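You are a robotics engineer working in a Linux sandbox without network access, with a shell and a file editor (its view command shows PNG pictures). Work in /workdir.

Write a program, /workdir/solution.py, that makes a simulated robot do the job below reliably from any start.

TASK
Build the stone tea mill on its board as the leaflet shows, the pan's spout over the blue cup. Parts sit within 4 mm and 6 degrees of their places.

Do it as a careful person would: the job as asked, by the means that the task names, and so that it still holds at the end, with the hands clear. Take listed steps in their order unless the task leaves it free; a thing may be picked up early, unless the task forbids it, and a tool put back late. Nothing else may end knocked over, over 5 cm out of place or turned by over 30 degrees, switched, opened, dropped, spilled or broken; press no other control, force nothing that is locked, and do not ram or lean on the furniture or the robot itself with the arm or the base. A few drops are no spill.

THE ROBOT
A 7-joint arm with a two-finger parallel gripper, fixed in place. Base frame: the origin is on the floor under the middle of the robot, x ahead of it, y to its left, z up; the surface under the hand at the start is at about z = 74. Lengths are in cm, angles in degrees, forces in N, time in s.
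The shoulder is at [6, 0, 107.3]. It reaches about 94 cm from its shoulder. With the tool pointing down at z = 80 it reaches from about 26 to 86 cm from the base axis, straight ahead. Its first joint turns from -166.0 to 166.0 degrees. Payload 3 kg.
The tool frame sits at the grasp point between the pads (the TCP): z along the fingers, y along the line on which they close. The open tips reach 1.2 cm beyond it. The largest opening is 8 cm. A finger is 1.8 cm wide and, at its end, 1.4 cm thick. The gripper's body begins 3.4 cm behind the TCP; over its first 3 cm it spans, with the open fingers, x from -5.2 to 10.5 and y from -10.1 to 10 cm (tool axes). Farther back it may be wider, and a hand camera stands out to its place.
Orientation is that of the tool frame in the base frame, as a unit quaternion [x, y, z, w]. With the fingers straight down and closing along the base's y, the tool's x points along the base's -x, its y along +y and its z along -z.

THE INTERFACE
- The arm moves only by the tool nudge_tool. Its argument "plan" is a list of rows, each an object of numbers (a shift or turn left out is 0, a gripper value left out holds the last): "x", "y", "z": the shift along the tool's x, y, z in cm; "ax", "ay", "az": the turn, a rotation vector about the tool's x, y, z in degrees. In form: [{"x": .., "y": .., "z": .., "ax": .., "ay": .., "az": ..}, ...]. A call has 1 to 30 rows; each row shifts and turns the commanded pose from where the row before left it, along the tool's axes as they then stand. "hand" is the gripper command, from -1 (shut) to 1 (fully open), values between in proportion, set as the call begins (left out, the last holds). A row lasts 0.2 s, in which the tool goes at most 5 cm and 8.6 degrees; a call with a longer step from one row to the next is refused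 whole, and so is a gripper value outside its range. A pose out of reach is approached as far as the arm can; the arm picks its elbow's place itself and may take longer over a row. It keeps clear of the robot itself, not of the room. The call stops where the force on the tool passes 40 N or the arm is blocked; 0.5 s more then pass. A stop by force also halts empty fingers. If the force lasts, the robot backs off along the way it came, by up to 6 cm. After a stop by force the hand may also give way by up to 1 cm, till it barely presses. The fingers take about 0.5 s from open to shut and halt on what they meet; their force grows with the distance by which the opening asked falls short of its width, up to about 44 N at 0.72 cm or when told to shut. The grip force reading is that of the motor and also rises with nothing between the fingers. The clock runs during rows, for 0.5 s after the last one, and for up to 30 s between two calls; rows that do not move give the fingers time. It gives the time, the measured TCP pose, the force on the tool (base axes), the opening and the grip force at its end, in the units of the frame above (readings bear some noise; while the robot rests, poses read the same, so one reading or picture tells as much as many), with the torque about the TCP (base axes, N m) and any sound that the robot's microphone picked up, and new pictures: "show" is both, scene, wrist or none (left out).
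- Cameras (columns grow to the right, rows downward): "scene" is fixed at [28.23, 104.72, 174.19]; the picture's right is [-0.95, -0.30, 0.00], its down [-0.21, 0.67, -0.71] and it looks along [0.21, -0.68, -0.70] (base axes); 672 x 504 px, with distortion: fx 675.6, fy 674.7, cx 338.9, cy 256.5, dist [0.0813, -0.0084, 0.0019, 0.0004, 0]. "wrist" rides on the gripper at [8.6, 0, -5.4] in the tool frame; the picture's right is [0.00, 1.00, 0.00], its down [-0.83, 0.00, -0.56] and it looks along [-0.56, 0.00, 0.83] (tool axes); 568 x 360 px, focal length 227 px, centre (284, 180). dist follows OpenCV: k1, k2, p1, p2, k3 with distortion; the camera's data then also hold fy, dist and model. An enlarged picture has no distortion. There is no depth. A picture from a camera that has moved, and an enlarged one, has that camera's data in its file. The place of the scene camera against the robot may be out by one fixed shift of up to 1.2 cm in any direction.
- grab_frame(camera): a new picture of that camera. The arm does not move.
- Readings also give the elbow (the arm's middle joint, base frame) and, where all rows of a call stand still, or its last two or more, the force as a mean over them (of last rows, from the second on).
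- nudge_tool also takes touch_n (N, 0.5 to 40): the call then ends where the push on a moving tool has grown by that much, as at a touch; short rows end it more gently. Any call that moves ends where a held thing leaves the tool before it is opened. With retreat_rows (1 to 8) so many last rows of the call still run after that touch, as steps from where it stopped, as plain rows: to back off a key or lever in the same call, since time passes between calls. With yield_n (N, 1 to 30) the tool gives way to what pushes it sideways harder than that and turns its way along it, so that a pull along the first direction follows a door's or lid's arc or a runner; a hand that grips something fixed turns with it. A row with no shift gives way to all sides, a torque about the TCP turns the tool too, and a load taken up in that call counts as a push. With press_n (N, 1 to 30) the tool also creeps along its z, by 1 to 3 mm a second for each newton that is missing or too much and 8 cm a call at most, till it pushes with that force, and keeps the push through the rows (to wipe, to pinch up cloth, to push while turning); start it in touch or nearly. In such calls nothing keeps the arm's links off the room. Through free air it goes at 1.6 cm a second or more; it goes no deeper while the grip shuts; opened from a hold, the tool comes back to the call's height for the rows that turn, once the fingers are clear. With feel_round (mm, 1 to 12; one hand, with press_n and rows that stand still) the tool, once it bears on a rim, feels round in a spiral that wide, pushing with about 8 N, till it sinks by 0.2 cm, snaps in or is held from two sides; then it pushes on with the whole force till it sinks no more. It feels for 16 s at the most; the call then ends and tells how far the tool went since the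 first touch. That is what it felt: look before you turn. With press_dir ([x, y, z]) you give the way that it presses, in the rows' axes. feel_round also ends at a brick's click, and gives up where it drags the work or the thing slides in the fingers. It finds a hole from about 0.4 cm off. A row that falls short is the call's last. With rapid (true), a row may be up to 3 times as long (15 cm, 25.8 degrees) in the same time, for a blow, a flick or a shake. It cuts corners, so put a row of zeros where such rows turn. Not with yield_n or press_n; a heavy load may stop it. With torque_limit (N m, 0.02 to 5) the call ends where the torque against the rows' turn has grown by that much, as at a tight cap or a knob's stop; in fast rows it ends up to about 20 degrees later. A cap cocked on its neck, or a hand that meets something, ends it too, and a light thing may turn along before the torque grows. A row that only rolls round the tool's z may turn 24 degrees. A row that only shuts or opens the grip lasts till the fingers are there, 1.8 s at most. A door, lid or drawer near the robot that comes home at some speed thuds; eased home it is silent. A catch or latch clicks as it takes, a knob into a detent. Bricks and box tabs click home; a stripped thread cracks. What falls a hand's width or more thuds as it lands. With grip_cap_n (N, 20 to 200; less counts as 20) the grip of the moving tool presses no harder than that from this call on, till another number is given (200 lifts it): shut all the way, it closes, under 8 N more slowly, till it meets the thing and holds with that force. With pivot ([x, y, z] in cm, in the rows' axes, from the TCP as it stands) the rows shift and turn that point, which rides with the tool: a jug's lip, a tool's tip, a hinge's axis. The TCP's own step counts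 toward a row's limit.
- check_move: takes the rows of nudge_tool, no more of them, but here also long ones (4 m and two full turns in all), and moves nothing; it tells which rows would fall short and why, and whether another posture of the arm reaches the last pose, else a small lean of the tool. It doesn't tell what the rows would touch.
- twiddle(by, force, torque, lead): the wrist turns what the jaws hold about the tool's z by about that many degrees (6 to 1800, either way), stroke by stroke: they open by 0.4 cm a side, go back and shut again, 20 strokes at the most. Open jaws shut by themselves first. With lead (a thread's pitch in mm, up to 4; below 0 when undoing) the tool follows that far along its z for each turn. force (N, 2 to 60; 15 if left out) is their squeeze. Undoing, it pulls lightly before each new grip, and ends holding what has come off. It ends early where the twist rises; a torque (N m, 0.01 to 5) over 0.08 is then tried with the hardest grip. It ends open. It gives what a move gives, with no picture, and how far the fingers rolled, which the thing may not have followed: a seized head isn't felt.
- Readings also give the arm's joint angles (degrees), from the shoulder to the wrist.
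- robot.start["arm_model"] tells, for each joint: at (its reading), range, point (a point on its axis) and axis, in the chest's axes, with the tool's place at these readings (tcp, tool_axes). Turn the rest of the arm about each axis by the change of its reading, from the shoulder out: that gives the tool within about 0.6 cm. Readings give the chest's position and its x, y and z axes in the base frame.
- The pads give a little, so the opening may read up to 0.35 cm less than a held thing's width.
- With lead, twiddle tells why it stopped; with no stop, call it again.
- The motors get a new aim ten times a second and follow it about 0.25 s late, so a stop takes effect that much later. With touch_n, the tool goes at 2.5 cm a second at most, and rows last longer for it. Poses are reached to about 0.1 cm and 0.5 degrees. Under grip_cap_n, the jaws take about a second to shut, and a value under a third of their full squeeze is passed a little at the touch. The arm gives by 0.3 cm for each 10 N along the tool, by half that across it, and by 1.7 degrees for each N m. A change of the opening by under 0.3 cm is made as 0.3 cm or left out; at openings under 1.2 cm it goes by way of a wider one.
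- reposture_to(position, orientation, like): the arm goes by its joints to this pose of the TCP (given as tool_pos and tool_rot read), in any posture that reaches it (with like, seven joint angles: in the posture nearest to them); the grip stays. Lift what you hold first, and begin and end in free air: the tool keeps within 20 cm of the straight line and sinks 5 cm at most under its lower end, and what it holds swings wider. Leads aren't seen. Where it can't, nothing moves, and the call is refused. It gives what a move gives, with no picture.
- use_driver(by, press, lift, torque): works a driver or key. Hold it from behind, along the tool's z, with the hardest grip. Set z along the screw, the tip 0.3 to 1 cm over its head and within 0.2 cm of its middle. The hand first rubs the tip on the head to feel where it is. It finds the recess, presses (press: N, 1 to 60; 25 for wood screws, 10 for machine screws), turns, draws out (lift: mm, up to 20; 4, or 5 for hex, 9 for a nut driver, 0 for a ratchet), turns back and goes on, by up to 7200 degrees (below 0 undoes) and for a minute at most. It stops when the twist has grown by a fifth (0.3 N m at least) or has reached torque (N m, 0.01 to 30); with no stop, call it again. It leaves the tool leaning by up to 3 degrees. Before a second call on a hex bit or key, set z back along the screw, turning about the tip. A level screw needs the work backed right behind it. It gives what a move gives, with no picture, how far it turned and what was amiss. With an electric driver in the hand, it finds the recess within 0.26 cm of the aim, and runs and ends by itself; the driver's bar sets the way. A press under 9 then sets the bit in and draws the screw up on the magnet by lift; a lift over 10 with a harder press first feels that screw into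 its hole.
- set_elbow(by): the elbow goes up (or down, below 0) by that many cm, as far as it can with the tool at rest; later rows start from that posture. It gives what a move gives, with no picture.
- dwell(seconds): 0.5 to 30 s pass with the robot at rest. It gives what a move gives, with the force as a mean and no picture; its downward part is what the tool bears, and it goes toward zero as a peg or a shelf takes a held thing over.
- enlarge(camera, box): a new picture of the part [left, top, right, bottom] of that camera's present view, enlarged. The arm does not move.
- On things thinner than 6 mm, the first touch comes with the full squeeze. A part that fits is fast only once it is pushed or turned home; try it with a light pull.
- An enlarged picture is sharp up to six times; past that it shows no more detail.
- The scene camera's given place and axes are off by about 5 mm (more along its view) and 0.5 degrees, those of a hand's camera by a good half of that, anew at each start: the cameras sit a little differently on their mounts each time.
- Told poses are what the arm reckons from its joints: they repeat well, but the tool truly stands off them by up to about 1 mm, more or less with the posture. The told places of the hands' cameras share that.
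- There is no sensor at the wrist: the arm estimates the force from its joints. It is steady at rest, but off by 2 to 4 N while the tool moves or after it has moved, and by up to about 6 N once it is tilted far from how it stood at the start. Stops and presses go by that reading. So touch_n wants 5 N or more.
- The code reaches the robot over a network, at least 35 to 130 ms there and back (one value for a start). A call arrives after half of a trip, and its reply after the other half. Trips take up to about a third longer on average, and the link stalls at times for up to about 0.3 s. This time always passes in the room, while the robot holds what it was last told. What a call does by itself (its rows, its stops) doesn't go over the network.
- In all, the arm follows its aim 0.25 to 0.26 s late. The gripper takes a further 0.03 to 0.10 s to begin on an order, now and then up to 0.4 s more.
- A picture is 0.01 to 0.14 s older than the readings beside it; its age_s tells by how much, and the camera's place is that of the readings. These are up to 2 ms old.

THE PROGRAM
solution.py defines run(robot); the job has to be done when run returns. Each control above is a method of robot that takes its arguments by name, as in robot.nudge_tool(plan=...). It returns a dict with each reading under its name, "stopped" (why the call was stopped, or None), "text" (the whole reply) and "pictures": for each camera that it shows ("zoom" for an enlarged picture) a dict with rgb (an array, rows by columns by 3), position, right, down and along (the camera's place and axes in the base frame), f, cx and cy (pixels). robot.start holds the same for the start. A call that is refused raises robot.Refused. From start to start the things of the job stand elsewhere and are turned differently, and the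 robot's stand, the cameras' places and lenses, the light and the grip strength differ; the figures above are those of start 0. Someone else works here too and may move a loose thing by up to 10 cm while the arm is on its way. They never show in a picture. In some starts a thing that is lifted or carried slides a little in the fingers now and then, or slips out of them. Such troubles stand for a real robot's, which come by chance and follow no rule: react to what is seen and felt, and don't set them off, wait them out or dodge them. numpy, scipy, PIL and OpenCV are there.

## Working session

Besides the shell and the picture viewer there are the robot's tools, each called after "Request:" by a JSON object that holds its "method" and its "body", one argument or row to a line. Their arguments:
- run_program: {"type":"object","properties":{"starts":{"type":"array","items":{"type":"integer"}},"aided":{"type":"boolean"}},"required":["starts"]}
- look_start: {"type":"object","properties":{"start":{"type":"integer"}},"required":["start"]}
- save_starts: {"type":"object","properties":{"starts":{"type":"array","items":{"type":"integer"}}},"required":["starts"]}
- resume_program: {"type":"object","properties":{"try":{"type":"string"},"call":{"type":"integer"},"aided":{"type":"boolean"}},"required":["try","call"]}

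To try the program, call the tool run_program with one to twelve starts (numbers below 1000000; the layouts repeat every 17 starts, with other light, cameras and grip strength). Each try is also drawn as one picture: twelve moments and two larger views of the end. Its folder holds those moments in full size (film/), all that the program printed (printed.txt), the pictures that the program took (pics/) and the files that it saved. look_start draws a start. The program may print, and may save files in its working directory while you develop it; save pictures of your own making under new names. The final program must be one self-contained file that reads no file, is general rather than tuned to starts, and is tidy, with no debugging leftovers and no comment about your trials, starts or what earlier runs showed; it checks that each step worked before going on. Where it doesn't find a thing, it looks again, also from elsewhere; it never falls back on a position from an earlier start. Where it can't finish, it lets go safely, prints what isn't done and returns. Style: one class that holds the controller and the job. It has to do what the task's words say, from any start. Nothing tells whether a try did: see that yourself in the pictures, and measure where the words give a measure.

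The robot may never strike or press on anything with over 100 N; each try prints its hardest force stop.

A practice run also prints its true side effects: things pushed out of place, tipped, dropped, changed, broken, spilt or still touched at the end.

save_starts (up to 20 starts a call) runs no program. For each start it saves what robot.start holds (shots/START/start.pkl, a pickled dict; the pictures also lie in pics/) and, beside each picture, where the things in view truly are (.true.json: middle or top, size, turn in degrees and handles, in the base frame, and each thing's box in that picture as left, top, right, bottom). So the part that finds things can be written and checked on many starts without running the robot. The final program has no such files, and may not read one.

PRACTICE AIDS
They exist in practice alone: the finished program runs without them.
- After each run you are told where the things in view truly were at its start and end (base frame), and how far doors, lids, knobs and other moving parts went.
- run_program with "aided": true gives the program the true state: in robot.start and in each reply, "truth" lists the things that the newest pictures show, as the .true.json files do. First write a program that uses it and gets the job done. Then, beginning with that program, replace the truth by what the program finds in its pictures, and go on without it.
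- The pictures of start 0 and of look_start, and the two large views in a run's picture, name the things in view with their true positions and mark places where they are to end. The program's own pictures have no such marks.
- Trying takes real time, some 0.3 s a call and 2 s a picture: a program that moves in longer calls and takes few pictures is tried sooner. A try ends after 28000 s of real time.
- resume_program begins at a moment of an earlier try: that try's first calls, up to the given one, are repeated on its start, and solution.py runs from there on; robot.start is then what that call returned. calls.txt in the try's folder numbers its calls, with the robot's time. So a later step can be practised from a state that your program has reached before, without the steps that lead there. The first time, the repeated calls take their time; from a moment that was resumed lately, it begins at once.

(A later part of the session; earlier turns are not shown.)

```bash
cd /workdir && cat src/a_geom.py src/b_hand.py src/c_things.py
```

```text
"""Build the stone tea mill on its board, in the order of the leaflet.

Every thing is known by its shape.  The wrist camera, calibrated on the fingers
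and the board, finds things by colour and measures them by their edges: on the
table, in the fingers and on the mill.  Each part is gripped where the hand has
room, measured again over its seat, put in by touch and then checked.
Lengths are in cm, angles in degrees, forces in N; poses are 4 x 4 matrices.
"""
from collections import Counter
from contextlib import suppress
from itertools import islice, product
from operator import attrgetter
from types import SimpleNamespace as Record

import cv2
import numpy as np
from scipy.spatial.transform import Rotation


# ---------------------------------------------------------------- poses

def frame(rot=None, pos=(0, 0, 0)):
    pose = np.eye(4)
    if rot is not None:
        pose[:3, :3] = rot
    pose[:3, 3] = pos
    return pose


def shift(x=0, y=0, z=0):
    return frame(pos=(x, y, z))


def turn(axis, degrees):
    return from_twist([0, 0, 0] + [degrees * (axis == name) for name in 'xyz'])


def inv(pose):
    return frame(pose[:3, :3].T, -pose[:3, :3].T @ pose[:3, 3])


def apply(pose, pts):
    return np.asarray(pts, float) @ pose[:3, :3].T + pose[:3, 3]


def from_twist(v):
    """The pose that a shift and a rotation vector stand for."""
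    return frame(cv2.Rodrigues(np.radians(v[3:]))[0], v[:3])


def to_twist(pose):
    return np.append(pose[:3, 3], np.degrees(cv2.Rodrigues(pose[:3, :3])[0]))


def apart(a, b):
    """Distance and angle between two poses."""
    v = to_twist(inv(a) @ b)
    return np.linalg.norm(v[:3]), np.linalg.norm(v[3:])


def wrap(angle, low=-180):
    return (angle - low) % 360 + low


def heading(v):
    return np.degrees(np.arctan2(v[1], v[0]))


def yaw_of(pose):
    """The turn about the vertical that is left when the lean is taken out."""
    return heading((pose[0, 0] + pose[1, 1], pose[1, 0] - pose[0, 1]))


def lean_of(pose):
    return np.degrees(np.arccos(np.clip(pose[2, 2], -1, 1)))


def unit(v):
    return v / (np.linalg.norm(v, axis=-1, keepdims=True) + 1e-9)


# ---------------------------------------------------------------- shapes

def lathe(*profile, at=(0, 0)):
    """A turned body from (radius, height) pairs, bottom up."""
    r, z = np.array(profile, float).T
    return Record(r=r, z=z, at=at,
                  lo=np.r_[np.subtract(at, r.max()), z[0]], hi=np.r_[np.add(at, r.max()), z[-1]])


def block(*limits, slope=0):
    """A box from its x, y and z limits; its front may slope back."""
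    lo, hi = np.sort(np.array(limits, float), axis=1).T
    return Record(r=None, lo=lo, hi=hi, slope=slope)


def outside(bodies, pts):
    """Roughly how far points lie outside of a set of bodies; negative inside."""
    x, y, z = np.moveaxis(pts, -1, 0)
    gap = np.full(x.shape, np.inf)
    for body in bodies:
        if body.r is None:
            side = np.maximum(np.maximum(body.lo[0] - x, x - body.hi[0]),
                              np.maximum(body.lo[1] + body.slope * z - y, y - body.hi[1]))
        else:
            side = np.hypot(x - body.at[0], y - body.at[1]) - np.interp(z, body.z, body.r)
        gap = np.minimum(gap, np.maximum(side, np.maximum(body.lo[2] - z, z - body.hi[2])))
    return gap


def outside_shape(shape, pts):
    return np.maximum(outside(shape.solid, pts), -outside(shape.hollow, pts))


def ring(radius, z, at=(0, 0), span=(0, 360)):
    """Edge points (place and direction) round a level circle."""
    a = np.radians(np.linspace(*span, int(np.clip(30 * radius, 20, 80)), endpoint=False))
    c, s = np.cos(a), np.sin(a)
    return np.c_[at[0] + radius * c, at[1] + radius * s, z + 0 * a, -s, c, 0 * a]


def line(a, b):
    """Edge points (place and direction) along a straight edge, short of its ends."""
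    a, b = np.array(a, float), np.array(b, float)
    count = int(np.clip(np.linalg.norm(b - a) / 0.22, 5, 40))
    share = np.linspace(0.1, 0.9, count)[:, None]
    return np.c_[a + share * (b - a), unit(b - a) + 0 * share]


def loop(*corners):
    return np.vstack([line(a, b) for a, b in zip(corners, corners[1:] + corners[:1])])


def rectangle(x0, x1, y0, y1, z):
    return loop((x0, y0, z), (x1, y0, z), (x1, y1, z), (x0, y1, z))


def lattice(lo, hi, step):
    axes = [np.linspace(a, b, int(np.ceil((b - a) / step)) + 1) for a, b in zip(lo, hi)]
    return np.stack(np.meshgrid(*axes, indexing='ij'), -1).reshape(-1, len(axes))


def make_shape(solid, edges, hollow=(), tints=(), flips=False):
    """Solid bodies less hollow ones, with their edges and tints, the one seen from above first.

    A shape that flips is the same when it is turned over about its x axis.
    """
    lo = np.min([body.lo for body in solid], axis=0)
    hi = np.max([body.hi for body in solid], axis=0)
    return Record(solid=solid, hollow=hollow, edges=np.vstack([np.zeros((0, 6)), *edges]),
                  lo=lo, hi=hi, middle=(lo + hi) / 2, radius=np.linalg.norm(hi - lo) / 2,
                  round=all(body.r is not None for body in solid), tints=tints,
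                  flips=[shift(z=hi[2]) @ turn('x', 180)] * flips, skin=None, bulk=None)


def bulk_of(shape):
    """Points that fill a shape, its hollows too."""
    if shape.bulk is None:
        pts = lattice(shape.lo + 0.01, shape.hi - 0.01, shape.radius / 20)
        shape.bulk = pts[outside(shape.solid, pts) < 0]
    return shape.bulk


def skin_of(shape):
    """Points that cover the surface of a shape."""
    if shape.skin is None:
        step = max(0.2, shape.radius / 70)
        pts = lattice(shape.lo, shape.hi, step)
        shape.skin = pts[np.abs(outside_shape(shape, pts)) < 0.55 * step]
    return shape.skin


def span_of(shape):
    """How far an upright shape reaches out from its middle."""
    return np.linalg.norm((bulk_of(shape) - shape.middle)[:, :2], axis=1).max()


def contour(body, eye):
    """Edge points where the curved side of a turned body leaves the sight of an eye."""
    r, z = np.r_[0, body.r, 0], np.r_[body.z[0], body.z, body.z[-1]]
    dr, dz = np.diff(r), np.diff(z)
    reach, bearing = np.hypot(*eye[:2]) + 1e-9, np.arctan2(eye[1], eye[0])
    limit = (r[:-1] * dz + (eye[2] - z[:-1]) * dr) / (reach * np.maximum(dz, 1e-9))
    edges = [np.zeros((0, 6))]
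    for i in np.flatnonzero((np.abs(limit) < 1) & (dz > 0.6)):
        for a in bearing + np.arccos(limit[i]) * np.array([-1, 1]):
            edges.append(line(*[(r[j] * np.cos(a), r[j] * np.sin(a), z[j]) for j in (i, i + 1)]))
    for i in range(1, len(r) - 1):
        rim = ring(r[i], z[i])
        facing = rim[:, :2] @ eye[:2] / (r[i] * reach)
        edges.append(rim[(facing > limit[i - 1]) != (facing > limit[i])])
    return np.vstack(edges)


def hidden(shape, pts, eye):
    """Which points a shape hides from an eye, all in the shape's frame."""
    ray = unit(eye - pts)
    with np.errstate(divide='ignore', invalid='ignore'):
        ends = np.stack([(shape.lo - pts) / ray, (shape.hi - pts) / ray])
    first = np.maximum(ends.min(0).max(1), 0.12)
    last = np.minimum(ends.max(0).min(1), np.linalg.norm(eye - pts, axis=1))
    cut = last > first
    if cut.any():
        along = first[cut, None] + np.linspace(0, 1, 60) ** 1.5 * (last - first)[cut, None]
        probes = pts[cut, None] + along[..., None] * ray[cut, None]
        cut[cut] = (outside_shape(shape, probes) < -0.03).any(1)
    return cut


# ---------------------------------------------------------------- the hand

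DOWN = turn('y', 180)                   # the tool pointing down, its camera looking along +x
MOUNT = shift(8.6, 0, -5.5) @ turn('y', -34.22) @ turn('z', 90)      # the told camera
WRIST_F, WRIST_SIZE = 226.8, np.array([568, 360])
SHOULDER, REACH = np.array([6, 0, 107.3]), (20.5, 70)       # the reach is that of the wrist
EASY_JOINTS = [-15, 0, 135, 0, 60, 0]   # from the second on, with the hand high and the elbow up
YAW_RANGE = (-108, 198)                 # of the tool against the arm's direction
BODY = [block((-2.2, 2.2), (-10.2, 10.2), (-5, -3.4)),
        block((-3.2, 3.2), (-10.4, 10.4), (-12, -5)),
        block((-5.3, 0), (-3, 3), (-10, -4.6)),
        block((6.7, 10.6), (-1.9, 1.9), (-9, -4.4)),
        block((0, 9), (-1.2, 1.2), (-12, -7)),
        block((-5.5, 5.5), (-5.5, 5.5), (-30, -10.5))]


def fingers(opening):
    """The two fingers at an opening, as boxes in the tool's frame."""
    return [block((-half, half), side * (opening / 2 + np.array(depths)), heights)
            for side in (-1, 1)
            for half, depths, heights in ((0.92, (0, 1.35), (-0.7, 1.1)),
                                          (1.1, (0.45, 2.0), (-1.5, -0.6)),
                                          (1.1, (0.9, 2.7), (-3.4, -1.5)))]


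def hull(bodies, step):
    """Points on the faces of some boxes."""
    grids = [lattice(body.lo, body.hi, step) for body in bodies]
    return np.vstack([pts[outside([body], pts) > -1e-6] for body, pts in zip(bodies, grids)])


BODY_POINTS = np.vstack([hull(BODY[:-1], 1), hull(BODY[-1:], 2)])
WRIST_POINTS = np.array([(6.3 * np.cos(a), y, -6.3 * np.sin(a))
                         for a in np.linspace(0, 2 * np.pi, 24) for y in np.linspace(-9, 9, 13)])
RAKES = [turn('z', yaw) @ turn('y', lean) @ DOWN @ shift(0.92 * np.sign(lean), 0, -1.1)
         for yaw in (0, 180) for lean in (40, -25)]     # tool poses about the tips' lower edge
PALM = make_shape([block((-2, 2), (-10, 10), (-10, -3.5))], [])


# ---------------------------------------------------------------- the things

TABLE = 74.0
# Tints, as warmth and greenness against the table's.
PALE, DARK, GREY, COPPER = (0, 0.1), (-0.02, -0.17), (-0.34, -0.01), (0.35, -0.17)
BRASS, RED, BLUE, SHADED_BLUE = (0.45, 0.2), (0.46, -0.55), (-0.78, -0.04), (-0.4, -0.25)

CORNERS = [(4, 4), (-4, 4), (4, -4), (-4, -4)]     # of the legs, about the mill's axis
MILL_AT, CUP_AT, BRUSH_AT = (-5.75, 0), (5.05, 0), (9.95, 4.2)
LEGS_AT = [(MILL_AT[0] + x, y) for x, y in CORNERS]
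RACK_HOLES = [(-10, 0.8), (-6, 0.8), (-2, 0.8), (2, 0.8), (6, 0.6), (10, 0.8)]
SOCKET_Z, SOCKET_DEPTH, CRANK_TIP = 2.1, 2.1, 5.22

BOARD = make_shape(
    [block((-12.25, 12.25), (-6.5, 6.5), (0, 2.4))],
    [rectangle(-12.24, 12.24, -6.49, 6.49, 2.35), rectangle(-12.25, 12.25, -6.5, 6.5, 0.03),
     ring(2.3, 2.4, CUP_AT)]
    + [ring(r, z, at) for at in LEGS_AT + [BRUSH_AT] for r, z in ((0.86, 2.4), (0.735, 2.28))],
    [lathe((0.735, 1), (0.735, 2.28), (0.86, 2.4), (0.86, 3), at=at) for at in LEGS_AT + [BRUSH_AT]]
    + [lathe((2.3, 0.9), (2.3, 3), at=CUP_AT)], tints=[DARK])
RACK = make_shape(
    [block((-12.2, 12.2), (-2.2, 2.2), (0, 2))],
    [rectangle(-12.2, 12.2, -2.17, 2.17, 1.95), rectangle(-12.2, 12.2, -2.2, 2.2, 0.03)]
    + [ring(r, 2, (x, 0)) for x, r in RACK_HOLES],
    [lathe((r, 0.6), (r, 3), at=(x, 0)) for x, r in RACK_HOLES], tints=[DARK])
LEAFLET = make_shape(
    [block((-21, 21), (-10, 10), (0, 26.5), slope=0.6)],
    [loop((-21.1, -9.8, 0.45), (21.1, -9.8, 0.45), (21.1, 5.85, 26.5), (-21.1, 5.85, 26.5))],
    tints=[GREY])
LEG = make_shape(
    [lathe((0.56, 0), (0.7, 0.25), (0.7, 1.299), (1.155, 1.3), (1.155, 7.3), (0.7, 7.301),
           (0.7, 8.35), (0.56, 8.6))],
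    [ring(1.155, 1.3), ring(1.155, 7.3), ring(0.7, 1.3), ring(0.7, 7.3),
     ring(0.56, 0), ring(0.56, 8.6)], tints=[PALE], flips=True)
SEAT = make_shape(
    [lathe((0.9, 1.4), (0.9, 3.3), (0.72, 3.6)), block((-5.6, 5.6), (-5.6, 5.6), (0, 1.4))],
    [rectangle(-5.59, 5.59, -5.59, 5.59, 1.35), rectangle(-5.6, 5.6, -5.6, 5.6, 0.03),
     ring(0.9, 1.4), ring(0.72, 3.6)]
    + [ring(r, z, at) for at in CORNERS for r, z in ((0.89, 1.4), (0.735, 1.24))],
    [lathe((0.735, -1), (0.735, 1.24), (0.89, 1.4), (0.89, 2), at=at) for at in CORNERS], tints=[DARK])
CUP = make_shape(
    [lathe((1.93, 0), (2.3, 2.4), (2.81, 4.95))],
    [ring(2.81, 4.95), ring(2.57, 4.95)],
    [lathe((1.7, 0.5), (2.57, 4.95), (2.57, 6))], tints=[GREY, BLUE, SHADED_BLUE])
PAN = make_shape(
    [lathe((6.76, 0), (6.76, 2.1)), block((0, 9.75), (-1.3, 1.3), (0, 2.1))],
    [ring(r, z, span=(12, 348)) for r, z in ((6.61, 0.38), (6.61, 2.1), (6.76, 2.1))]
    + [line((6.8, side * y, z), (9.75, side * y, z)) for side in (-1, 1)
       for y, z in ((1.3, 0), (1.3, 2.1), (1.15, 0.38))]
    + [line((9.75, y, 0), (9.75, y, 2.1)) for y in (-1.3, 1.3)]
    + [line((9.75, -1.15, 0.38), (9.75, 1.15, 0.38)), ring(0.95, 0.36)],
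    [lathe((6.61, 0.4), (6.61, 3)), lathe((0.95, -1), (0.95, 1)),
     block((0, 11), (-1.15, 1.15), (0.4, 3))], tints=[COPPER])
BED = make_shape(
    [lathe((4.5, 0.1), (4.5, 3.18), (1.34, 3.181), (1.34, 5.38), (1.11, 5.7))],
    [ring(4.5, 3.18), ring(1.34, 3.2), ring(1.11, 5.7)], tints=[GREY])
RUNNER = make_shape(
    [lathe((4.5, 0.15), (4.5, 3.98), (4.3, 4.2))],
    [ring(1.65, 4.2), ring(1.45, 4.0),
     loop(*[(4.46, y, SOCKET_Z + z) for y, z in ((-0.62, -0.62), (0.62, -0.62),
                                                 (0.62, 0.62), (-0.62, 0.62))])],
    [lathe((1.45, -1), (1.45, 4.0), (1.65, 4.2), (1.65, 5))], tints=[GREY])
CRANK = make_shape(
    [block((-1.28, 1.42), (-1.1, 1.1), (0, 1.2)), block((0, CRANK_TIP), (-0.6, 0.6), (0, 1.2))],
    [ring(0.51, 0.12), ring(0.51, 1.08)]
    + [line((x0, side * y0, z), (x1, side * y1, z)) for z in (0.02, 1.17) for side in (-1, 1)
       for x0, y0, x1, y1 in ((-1.28, 0, -1.28, 1.1), (-1.28, 1.09, 1.42, 1.09),
                              (1.42, 0.6, 4.95, 0.6), (CRANK_TIP, 0, CRANK_TIP, 0.45))],
    [lathe((0.62, -1), (0.62, 0), (0.51, 0.12), (0.51, 1.08), (0.62, 1.2), (0.62, 2))],
    tints=[PALE], flips=True)
HANDLE = make_shape(
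    [lathe((0.35, 0), (0.44, 0.15), (0.44, 1.199), (0.79, 1.2), (0.935, 4.0), (0.845, 5.18),
           (0.505, 5.6))],
    [ring(0.79, 1.2), ring(0.505, 5.6)], tints=[RED])
HOPPER = make_shape(
    [lathe((1.22, 0), (1.38, 0.2), (1.38, 1.199), (2.0, 1.2), (2.8, 2.42), (2.8, 3.57))],
    [ring(2.8, 3.57), ring(2.56, 3.57), ring(2.55, 2.52), ring(1.08, 1.37)],
    [lathe((1.08, -1), (1.08, 1.37), (2.55, 2.52), (2.56, 4))], tints=[PALE])
BRUSH = make_shape(
    [lathe((0.55, 0), (0.65, 0.2), (0.65, 5.97), (0.72, 5.971), (0.72, 7.2), (1.21, 9.6),
           (0.92, 10.3))],
    [ring(0.72, 5.97), ring(0.72, 7.2), ring(0.92, 10.3)], tints=[PALE, DARK, BRASS])


def make_hold(at, width, gap, play=0.3, leans=(), spins=range(0, 360, 10), line='y', fits=True):
    """A way to take a part.

    at, spins:   the grasp point in it, and how that may be turned about its axis
    line:        its axis along which the fingers close
    width, gap:  the opening of the fingers on it and round it
    play:        how much higher the fingers may take it, to keep off what it lies on
    leans:       the turns about the fingers' line at which it may be let go, to rest or tip on
    fits:        whether it can be mounted from this hold
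    """
    axes = {'x': turn('z', 90), 'y': shift(), 'z': turn('y', 90) @ turn('z', 90)}[line]
    return Record(at=at, width=width, gap=gap, play=play, leans=(0, *leans), spins=spins,
                  line=line, axes=axes, fits=fits, load=hull(fingers(gap), 0.5))


def make_part(shape, needs, home, entry, holds, faces=0, way=(0, 0, -1), past=0.3, squeeze=200):
    """How a part goes onto the mill.

    needs, home: what has to be there, and its pose in the frame of the first of those
    faces:       how many turns of it look alike (0: all)
    way, entry:  the direction in which it goes in, and how deep
    past:        how far beyond its home it is pushed, unless it is felt to be there
    squeeze:     the most that the fingers may press it
    """
    return Record(shape=shape, needs=needs, on=needs[0], home=home, entry=entry, holds=holds,
                  faces=faces, way=np.array(way), past=past, squeeze=squeeze)


LEGS = ['leg 1', 'leg 2', 'leg 3', 'leg 4']
IN_SOCKET = shift(4.5 - SOCKET_DEPTH + CRANK_TIP, 0, SOCKET_Z - 0.6) @ turn('z', 180)
PARTS = {           # in the leaflet's order
    **{name: make_part(LEG, ['board'], shift(*at, 1.1), 1.3,
                       [make_hold((0, 0, z), 2.3, 4.2, 0.7, [90]) for z in (6.3, 2.3, 4.3)]
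                       + [make_hold((1.9, 0, 4.3), 6, 7.6, 0.1, line='z', fits=False)])
       for name, at in zip(LEGS, LEGS_AT)},
    'seat': make_part(SEAT, ['board', *LEGS], shift(*MILL_AT, 8.4), 1.3,
                      [make_hold((0, 0, 3), 1.8, 3.6)], faces=4),
    'cup': make_part(CUP, ['board'], shift(*CUP_AT, 0.9), 1.5,
                     [make_hold((0, 0, z), width, 7.2, 0.3, [80, 110, 180])
                      for z, width in ((4.3, 5.6), (2, 4.8))], squeeze=25),
    'pan': make_part(PAN, ['seat', 'cup'], shift(z=1.4), 2.2,
                     [make_hold((0, 6.68, 2.05), 0.3, 1.8, spins=range(-50, 240, 10))], faces=1),
    'bed stone': make_part(BED, ['pan'], shift(z=0.4), 1.8, [make_hold((0, 0, 4.75), 2.7, 4.6)]),
    'runner stone': make_part(RUNNER, ['bed stone'], shift(z=3.2) @ turn('z', -90), 2.5,
                              [make_hold((0, 2.8, 3.9), 3.35, 4.3)], faces=1),
    'crank arm': make_part(CRANK, ['runner stone'], IN_SOCKET, SOCKET_DEPTH,
                           [make_hold((0, 0, 1.5), 2.2, 3.6, spins=[0]),
                            make_hold((3.2, 0, 0.6), 1.2, 3, 1.15, [], [0], fits=False),
                            make_hold((1.97, 0, 0.6), 6.5, 8, 1.15, [30, 90], [0], 'x', False)],
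                           faces=1, way=(1, 0, 0), past=0.1),
    'crank handle': make_part(HANDLE, ['crank arm'], shift(), 1.2,
                              [make_hold((0, 0, 3.8), 1.85, 3.4, 0.85, [87]),
                               make_hold((0.6, 0, 2.8), 5.6, 7.2, 0.3, line='z', fits=False)]),
    'hopper': make_part(HOPPER, ['runner stone'], shift(z=3), 1.2,
                        [make_hold((0, 0, 3.1), 5.6, 7.2, 1.1, [57, 110, 180])], squeeze=25),
    'brush': make_part(BRUSH, ['board'], shift(*BRUSH_AT, 0.9), 1.5,
                       [make_hold((0, 0, z), width, gap, 0.8, [87])
                        for z, width, gap in ((7.3, 1.6, 3.8), (4.8, 1.3, 3.2), (2.6, 1.3, 2.6))]),
}
SHAPES = {'board': BOARD, 'leaflet': LEAFLET, 'rack': RACK,
          **{name: part.shape for name, part in PARTS.items()}}
COVERS = {**dict.fromkeys(LEGS, 'seat'), 'seat': 'pan', 'pan': 'bed stone',
          'bed stone': 'runner stone'}


def alike(part):
    """The turns that leave a part as it was."""
    return [turn('z', yaw) @ flip for flip in [shift(), *part.shape.flips]
            for yaw in range(0, 360, 360 // (part.faces or 24))]


def misfit(part, pose, home):
    """How far a part is out of its seat, off to the side of it, leaning and turned."""
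    off = inv(home) @ pose
    depth = off[:3, 3] @ part.way
    return np.array([-depth, np.linalg.norm(off[:3, 3] - depth * part.way), lean_of(off),
                     wrap(yaw_of(off) * part.faces) / max(part.faces, 1)])


def sits(part, pose, home, leeway=1, turned=True):
    """Whether a part is at home, as far as a measurement with some leeway can tell."""
    out, aside, lean, yaw = misfit(part, pose, home)
    return (-0.7 < out < 0.33 * leeway and aside < 0.55 * leeway and abs(yaw * turned) < 5
            and lean < (2.5 if part.shape is LEG else 4.5) * leeway)


def resting(shape, pose):
    """A pose raised or lowered till the shape touches the table."""
    return shift(z=TABLE - apply(pose, skin_of(shape))[:, 2].min()) @ pose
```

```bash
cd /workdir && cat src/d_vision.py src/e_search.py
```

```text
# ---------------------------------------------------------------- measuring in pictures

OPPONENT = np.array([[1 / 3, 0.8, -1], [1 / 3, 0, 2], [1 / 3, -0.8, -1]], np.float32)


def view_from(tool, mount, opening):
    """What the wrist camera takes in at a pose of the tool."""
    return Record(tool=tool, pose=tool @ mount, f=WRIST_F, size=WRIST_SIZE, centre=WRIST_SIZE / 2,
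                  hand=[(make_shape(fingers(opening), []), tool), (PALM, tool)])


def make_view(picture, mount, opening):
    """A wrist picture as brightness, warmth and greenness, with its noise and place."""
    axes = np.column_stack([picture['right'], picture['down'], picture['along']])
    camera = frame(Rotation.from_matrix(axes).as_matrix(), picture['position'])
    view = view_from(camera @ inv(MOUNT), mount, opening)
    rgb = np.asarray(picture['rgb'], np.float32)
    view.size, view.f = np.array(rgb.shape[1::-1]), picture['f']
    view.centre = np.array([picture['cx'], picture['cy']]) - 0.5
    view.colour = np.log(cv2.GaussianBlur(rgb, (0, 0), 1.0) + 25) @ OPPONENT
    gx, gy = (cv2.Sobel(view.colour, cv2.CV_32F, *way, scale=1 / 8) for way in ((1, 0), (0, 1)))
    view.noise = float(np.median(np.sqrt((gx ** 2 + gy ** 2).sum(2))))
    return view


def project(view, pts):
    """Pixels and depths of points."""
    local = apply(inv(view.pose), pts)
    depth = np.maximum(local[..., 2], 1e-3)
    return local[..., :2] / depth[..., None] * view.f + view.centre, depth


def in_picture(view, pixels, border=3):
    return ((pixels > border) & (pixels < view.size - 1 - border)).all(-1)


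def sample(image, pixels):
    pixels = pixels.astype(np.float32)
    return cv2.remap(image, pixels[..., 0], pixels[..., 1], cv2.INTER_LINEAR)


def in_sight(view, pts, things):
    """Which points show in a view past the hand and some (shape, pose) pairs."""
    seen = in_picture(view, project(view, pts)[0])
    for shape, pose in things + view.hand:
        if seen.any():
            back = inv(pose)
            seen[seen] = ~hidden(shape, apply(back, pts[seen]), apply(back, view.pose[:3, 3]))
    return seen


def edges_in_sight(view, shape, pose, others):
    edges = shape.edges
    if shape.solid[0].r is not None:
        edges = np.vstack([edges, contour(shape.solid[0], apply(inv(pose), view.pose[:3, 3]))])
    return edges[in_sight(view, apply(pose, edges[:, :3]), [(shape, pose)] + others)]


def match_edges(view, pose, edges, tolerance):
    """Pair edge points with the nearest clear edges of a picture.

    Gives the points, the direction in which the picture measures each of them,
    how far each is off that way, and how good each match is (0 to 1).
    """
    pts = apply(pose, edges[:, :3])
    pixels, depth = project(view, pts)
    along = unit(project(view, pts + 0.01 * edges[:, 3:] @ pose[:3, :3].T)[0] - pixels)
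    across = along[:, ::-1] * (-1, 1)
    scale = view.f / depth
    width = np.maximum(tolerance * scale, 0.7)
    reach = int(min(2.5 * np.median(width), 45)) + 3
    steps = np.arange(-reach, reach + 1.0)
    track = pixels[:, None] + steps[:, None] * across[:, None]
    strips = [sample(view.colour, track + k * along[:, None]) for k in (-2.4, -0.8, 0.8, 2.4)]
    rise = np.linalg.norm(np.gradient(sum(strips) / 4, axis=1), axis=2)
    askew = np.linalg.norm(strips[3] - strips[0], axis=2) / 4.8
    before, here, after = rise[:, :-2], rise[:, 1:-1], rise[:, 2:]
    peak = (here > before) & (here >= after) & (here > 2 * askew[:, 1:-1])
    at = steps[1:-1] + peak * 0.5 * (before - after) / np.minimum(before - 2 * here + after, -1e-9)
    clear = peak * here ** 2 / (here ** 2 + (3 * view.noise + 0.006) ** 2)
    score = clear * np.exp(-0.5 * (at / width[:, None]) ** 2)
    best = np.arange(len(pts)), score.argmax(1)
    slope = -(across * (pixels - view.centre)).sum(1) / view.f
    return pts, np.c_[across, slope] @ view.pose[:3, :3].T, at[best] / scale, score[best]


def leverage(axes, pts, ways):
    """How far a twist of a frame moves points along given directions."""
    ways = ways @ axes[:3, :3]
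    return np.c_[ways, np.radians(np.cross(apply(inv(axes), pts), ways))]


def fit(shape, pose, views, slack, others=(), axes=None, reach=0.5, finest=0.03):
    """Move a shape from a guessed pose onto its edges in some views.

    slack tells how far it may be off along and about the axes (level ones through
    its middle, unless given), reach how far the edges are sought at first.
    Gives the pose, the share of its edges found (quality) and how many show (count).
    """
    if axes is None:
        axes = frame(pos=apply(pose, shape.middle))
    stiffness = 1 / np.maximum(slack, 1e-4) ** 2
    local, moved = inv(axes) @ pose, np.zeros(6)
    rounds = int(np.ceil(np.log(reach / finest) / np.log(1.45))) + 1
    for i, tolerance in enumerate([*np.geomspace(reach, finest, rounds), finest, finest]):
        if i in (0, rounds // 2 + 1):
            shown = [(view, edges_in_sight(view, shape, pose, list(others))) for view in views]
        matches = [match_edges(view, pose, edges, tolerance)
                   for view, edges in shown if len(edges) > 5]
        if not matches:
            return Record(pose=pose, quality=0.0, count=0)
        pts, ways, off, score = (np.concatenate(column) for column in zip(*matches))
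        rows = leverage(frame(axes[:3, :3], apply(axes, moved[:3])), pts, ways)
        weight = score / (0.1 ** 2 + tolerance ** 2)
        moved += np.linalg.solve(rows.T @ (rows * weight[:, None]) + np.diag(stiffness),
                                 rows.T @ (weight * off) - stiffness * moved)
        pose = axes @ from_twist(moved) @ local
    return Record(pose=pose, quality=float(score.mean()), count=len(score))


def calibrate(views, board):
    """The camera's true place on the tool and the board's pose, from views of the board."""
    mount, board = MOUNT, shift(z=TABLE - board[2, 3]) @ board
    stiffness = np.diag(1 / np.array([1, 1, 1, 1, 1, 1, 2, 2, 1e-3, 1e-3, 1e-3, 5]) ** 2)
    for tolerance in (0.8, 0.7, 0.6, 0.5, 0.4, 0.3, 0.2, 0.15, 0.1, 0.08, 0.06, 0.05, 0.04, 0.04):
        normal, pull = stiffness.copy(), np.zeros(12)
        for view in views:
            view.pose = view.tool @ mount
            edges = edges_in_sight(view, BOARD, board, [])
            if len(edges) > 5:
                pts, ways, off, score = match_edges(view, board, edges, tolerance)
                rows = np.c_[-leverage(view.pose, pts, ways), leverage(board, pts, ways)]
                normal += rows.T @ (rows * score[:, None]) / 0.1 ** 2
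                pull += rows.T @ (score * off) / 0.1 ** 2
        step = np.linalg.solve(normal, pull)
        mount, board = mount @ from_twist(step[:6]), board @ from_twist(step[6:])
    return mount, board
# ---------------------------------------------------------------- finding things

SWEEP = ((33, (-58, -30, -2, 26)), (53, (46, 23, 0, -23, -46)), (69, (-42, -21, 0, 21, 42)))
SEARCH_ORDER = ['rack', 'seat', 'pan', 'runner stone', 'bed stone', 'cup', 'crank handle', 'brush',
                'hopper', *LEGS, 'crank arm']
LEVEL, FREE = np.array([1, 1, 0.05, 0.01, 0.01, 4]), np.array([1, 1, 0.5, 6, 6, 6])    # slacks
SEEN = 0.33                         # the least quality of a fit that is believed


def table_colour(views):
    """The commonest warm colour in some views."""
    pixels = np.vstack([view.colour[::6, ::6, 1:].reshape(-1, 2) for view in views])
    pixels = pixels[pixels[:, 0] > 0.08]
    colour = np.median(pixels, axis=0)
    for width in (0.1, 0.06, 0.06):
        colour = np.median(pixels[np.abs(pixels - colour).max(1) < width], axis=0)
    return colour


def sharpness(view, pts):
    """Pixels to the centimetre at some points; nought outside of the picture."""
    distance = np.linalg.norm(pts - view.pose[:3, 3], axis=-1)
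    return in_picture(view, project(view, pts)[0]) * view.f / distance


def tint_image(view, colour, tint, known):
    """How much of a tint (0 to 1) each pixel shows; known things of that tint count for little."""
    metric = np.array([1, 3])
    off = np.linalg.norm((view.colour[..., 1:] - colour - tint) * metric, axis=-1)
    news = np.ones(off.shape)
    for shape, pose in known:
        pixels, depth = project(view, apply(pose, bulk_of(shape)[::3]))
        if tint in shape.tints and depth.max() > 3:
            cv2.fillConvexPoly(news, cv2.convexHull(pixels[depth > 3].astype(np.int32)), 0.35)
    return news * np.clip(1.1 - 1.1 * off / np.linalg.norm(metric * tint), 0, 1)


def tint_map(views, colour, tints, pts, known=()):
    """How much of some tints (0 to 1) a grid of points shows, taken over all views."""
    total, weights = np.zeros(pts.shape[:-1]), 1e-9
    for view in views:
        image = np.max([tint_image(view, colour, tint, known) for tint in tints], axis=0)
        weight = sharpness(view, pts) ** 3
        total, weights = total + weight * sample(image, project(view, pts)[0]), weights + weight
    return (total / weights).astype(np.float32)


def upright_guesses(shape, views, colour, centre, reach):
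    """Poses round a place, likeliest first, where the tint fits a shape that stands on the table."""
    share, levels = np.histogram(bulk_of(shape)[:, 2], 6)
    level = np.average(levels[1:] + levels[:-1], weights=(share / share.max()) ** 4) / 2
    if shape is LEAFLET:
        level = 0.5                 # only its foot stands out against the table
    span = span_of(shape)
    rest, cell = shift(*-shape.middle[:2], TABLE), 0.35 if span < 10 else 0.6

    def grid(half):
        ticks = cell * np.arange(-(half // cell), half // cell + 1)
        return np.dstack([*np.meshgrid(ticks, ticks), np.full((len(ticks),) * 2, TABLE + level)])

    pts, around = grid(reach + span + 2) + (*centre[:2], 0), grid(span + 2)
    shown = tint_map(views, colour, shape.tints[:1], pts)
    best, yaws = np.zeros(shown.shape), np.zeros(shown.shape)
    for yaw in [0] if shape.round else range(0, 360, 6):
        gap = outside(shape.solid, apply(inv(turn('z', yaw) @ rest), around))
        inner, outer = gap < 0, (gap > 0.7) & (gap < 2)
        score = cv2.filter2D(shown, -1, inner / inner.sum() - outer / outer.sum())
        yaws[score > best], best = yaw, np.maximum(best, score)
    best[np.linalg.norm(pts[..., :2] - centre[:2], axis=-1) > reach] = 0
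    while best.max() > 0.1:
        at = np.unravel_index(best.argmax(), best.shape)
        place = shift(*pts[at][:2]) @ turn('z', yaws[at])
        other = shift(z=0.7) if shape.round else turn('z', 180)     # in the rack, or end for end
        yield best[at], [place @ rest, place @ other @ rest]
        best[np.linalg.norm(pts - pts[at], axis=-1) < np.clip(span, 1.5, 6)] = 0


def tumbled_guesses(shape, views, colour, centre, reach, others, random):
    """Poses round a place, likeliest first, where the tint fits a shape at any lean and height."""
    cell, corner = 0.4, np.r_[centre[:2] - reach, TABLE - 1]
    size = (np.array([2 * reach, 2 * reach, 24]) / cell).astype(int)
    pts = corner + cell * np.indices(size).reshape(3, -1).T
    shown = tint_map(views, colour, shape.tints, pts.reshape(-1, size[2], 3), others).ravel() ** 1.5
    gap = pts[:, 2] - TABLE
    for other, place in others:
        near = np.linalg.norm(pts - apply(place, other.middle), axis=1) < other.radius + 2
        gap[near] = np.minimum(gap[near], outside_shape(other, apply(inv(place), pts[near])))
    shown[gap < 0] = 0
    filled = shown + np.clip(gap + 0.2, -0.6, 0)
    probes = shape.middle + shape.radius * random.uniform(-1.5, 1.5, (60000, 3))
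    depth = outside(shape.solid, probes)
    inner, outer = (probes[chosen][:110] - shape.middle
                    for chosen in (depth < 0, (depth > 0.5) & (depth < 1.4)))

    def look_up(volume, body, rots, middles):
        index = (middles[:, None] + body @ rots.as_matrix().transpose(0, 2, 1) - corner) / cell + 0.5
        return volume[np.ravel_multi_index(index.astype(int).T, size, mode='clip')]

    odds = shown.astype(float) ** 2 * (gap < 2 + shape.radius) + 1e-12
    middles = pts[random.choice(len(pts), 8000, p=odds / odds.sum())]
    leans = np.r_[np.zeros(2000), np.full(2000, 90), random.uniform(0, 180, 4000)]
    rots = Rotation.from_euler('zyz', np.c_[random.uniform(0, 360, 8000), leans,
                                            random.uniform(0, 360, 8000)], degrees=True)
    for spread in np.geomspace(0.5, 0.06, 12):
        score = (look_up(filled, inner, rots, middles).mean(0)
                 - look_up(shown, outer, rots, middles).mean(0)
                 - 0.2 * np.maximum(look_up(gap, inner, rots, middles).min(0) - 0.5, 0))
        kinds = np.c_[middles / max(2.5, shape.radius), 1.5 * rots.apply((0, 0, 1))].round()
        order = np.argsort(-score)
        best = order[np.sort(np.unique(kinds[order], axis=0, return_index=True)[1])][:150]
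        found = [(score[i], frame(rots[i].as_matrix(), middles[i])) for i in best]
        parents = np.repeat(best, 20)
        steps = random.normal(0, spread, (len(parents), 6)) * (np.arange(len(parents)) % 20 > 0)[:, None]
        middles = middles[parents] + 2 * steps[:, :3]
        rots = Rotation.from_rotvec(0.7 * steps[:, 3:]) * rots[parents]
    marks, taken = np.r_[[shape.hi * (0, 0, 1), shape.lo * (not shape.round)]] - shape.middle, []
    for score, pose in found:
        if score > 0.03 and all(np.abs(apply(pose, marks) - old).max() > 0.9 for old in taken):
            taken.append(apply(pose, marks))
            yield score, [pose @ flip @ shift(*-shape.middle) for flip in (shift(), turn('y', 180))]


def overlaps(shape, pose, others):
    """Whether a shape lies where something else is known to be; a peg may stand in the rack."""
    pts = apply(pose, bulk_of(shape)[::7])
    return any((outside_shape(other, apply(inv(place), pts)) < 0).mean() > 0.17
               for other, place in others if not (other is RACK and shape.round))


def floats(shape, pose, others):
    """Whether a shape has nothing under it, as a picture of it on the leaflet."""
    pts = apply(pose, skin_of(shape))
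    relief = make_relief([thing for thing in others if thing[0] is not LEAFLET])
    return (pts[:, 2] - relief[cells(pts)][:, 2]).min() > 1


def swept(pose, pts):
    """Points of a shape at every whole degree of a turn about its axis."""
    return np.stack([apply(pose @ turn('z', yaw), pts) for yaw in range(360)])


def face_spout(pose, views, colour):
    """The pan's pose, turned to where its spout shows."""
    spout = lattice((8, -1.5, 1), (9.6, 1.5, 1), 0.2)
    return pose @ turn('z', tint_map(views, colour, PAN.tints, swept(pose, spout)).mean(1).argmax())


def face_socket(pose, view, others):
    """The runner's pose, turned to where a view shows its socket, or None."""
    mouth = swept(pose, lattice((4.5, -0.5, SOCKET_Z - 0.3), (4.5, 0.5, SOCKET_Z + 0.5), 0.1))
    light = sample(view.colour, project(view, mouth)[0])[..., 0].mean(1)
    middle = mouth.mean(1)
    facing = (unit(middle - apply(pose, (0, 0, SOCKET_Z))) * unit(view.pose[:3, 3] - middle)).sum(1)
    seen = (facing > 0.15) & in_sight(view, middle, others)
    dark = np.minimum(np.roll(light, 16), np.roll(light, -16)) - light
    dark *= seen & np.roll(seen, 16) & np.roll(seen, -16)
    return pose @ turn('z', dark.argmax()) if dark.max() > 0.15 else None


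def search(shape, guesses, views, colour, slack, others):
    """Fit a shape from some guesses by tint; give the fits, the likeliest first."""
    fits, free = [], (guess for guess in guesses if not overlaps(shape, guess[1][0], others))
    for tint, poses in islice(free, 10):
        middle = apply(poses[0], shape.middle)
        near = sorted(views, key=lambda view: -sharpness(view, middle))[:int(5 + shape.radius)]
        if shape is PAN:
            poses = [face_spout(fit(shape, pose, near, slack, reach=1).pose, near, colour)
                     for pose in poses]
        if shape is LEAFLET:
            poses = [pose for pose in poses if pose[:2, 1] @ pose[:2, 3] > 0]
        for pose in poses:
            found = fit(shape, pose, near, slack, others,
                        reach=max(0.7, shape.radius / 15), finest=0.1)
            found.merit = found.quality * tint ** 0.5 * min(found.count / 350, 1)
            if lean_of(found.pose) > 120 and not shape.flips:   # parts seldom land on their heads
                found.merit *= 0.75
            if not overlaps(shape, found.pose, others):
                fits.append(found)
    return sorted(fits, key=attrgetter('merit'), reverse=True)
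```

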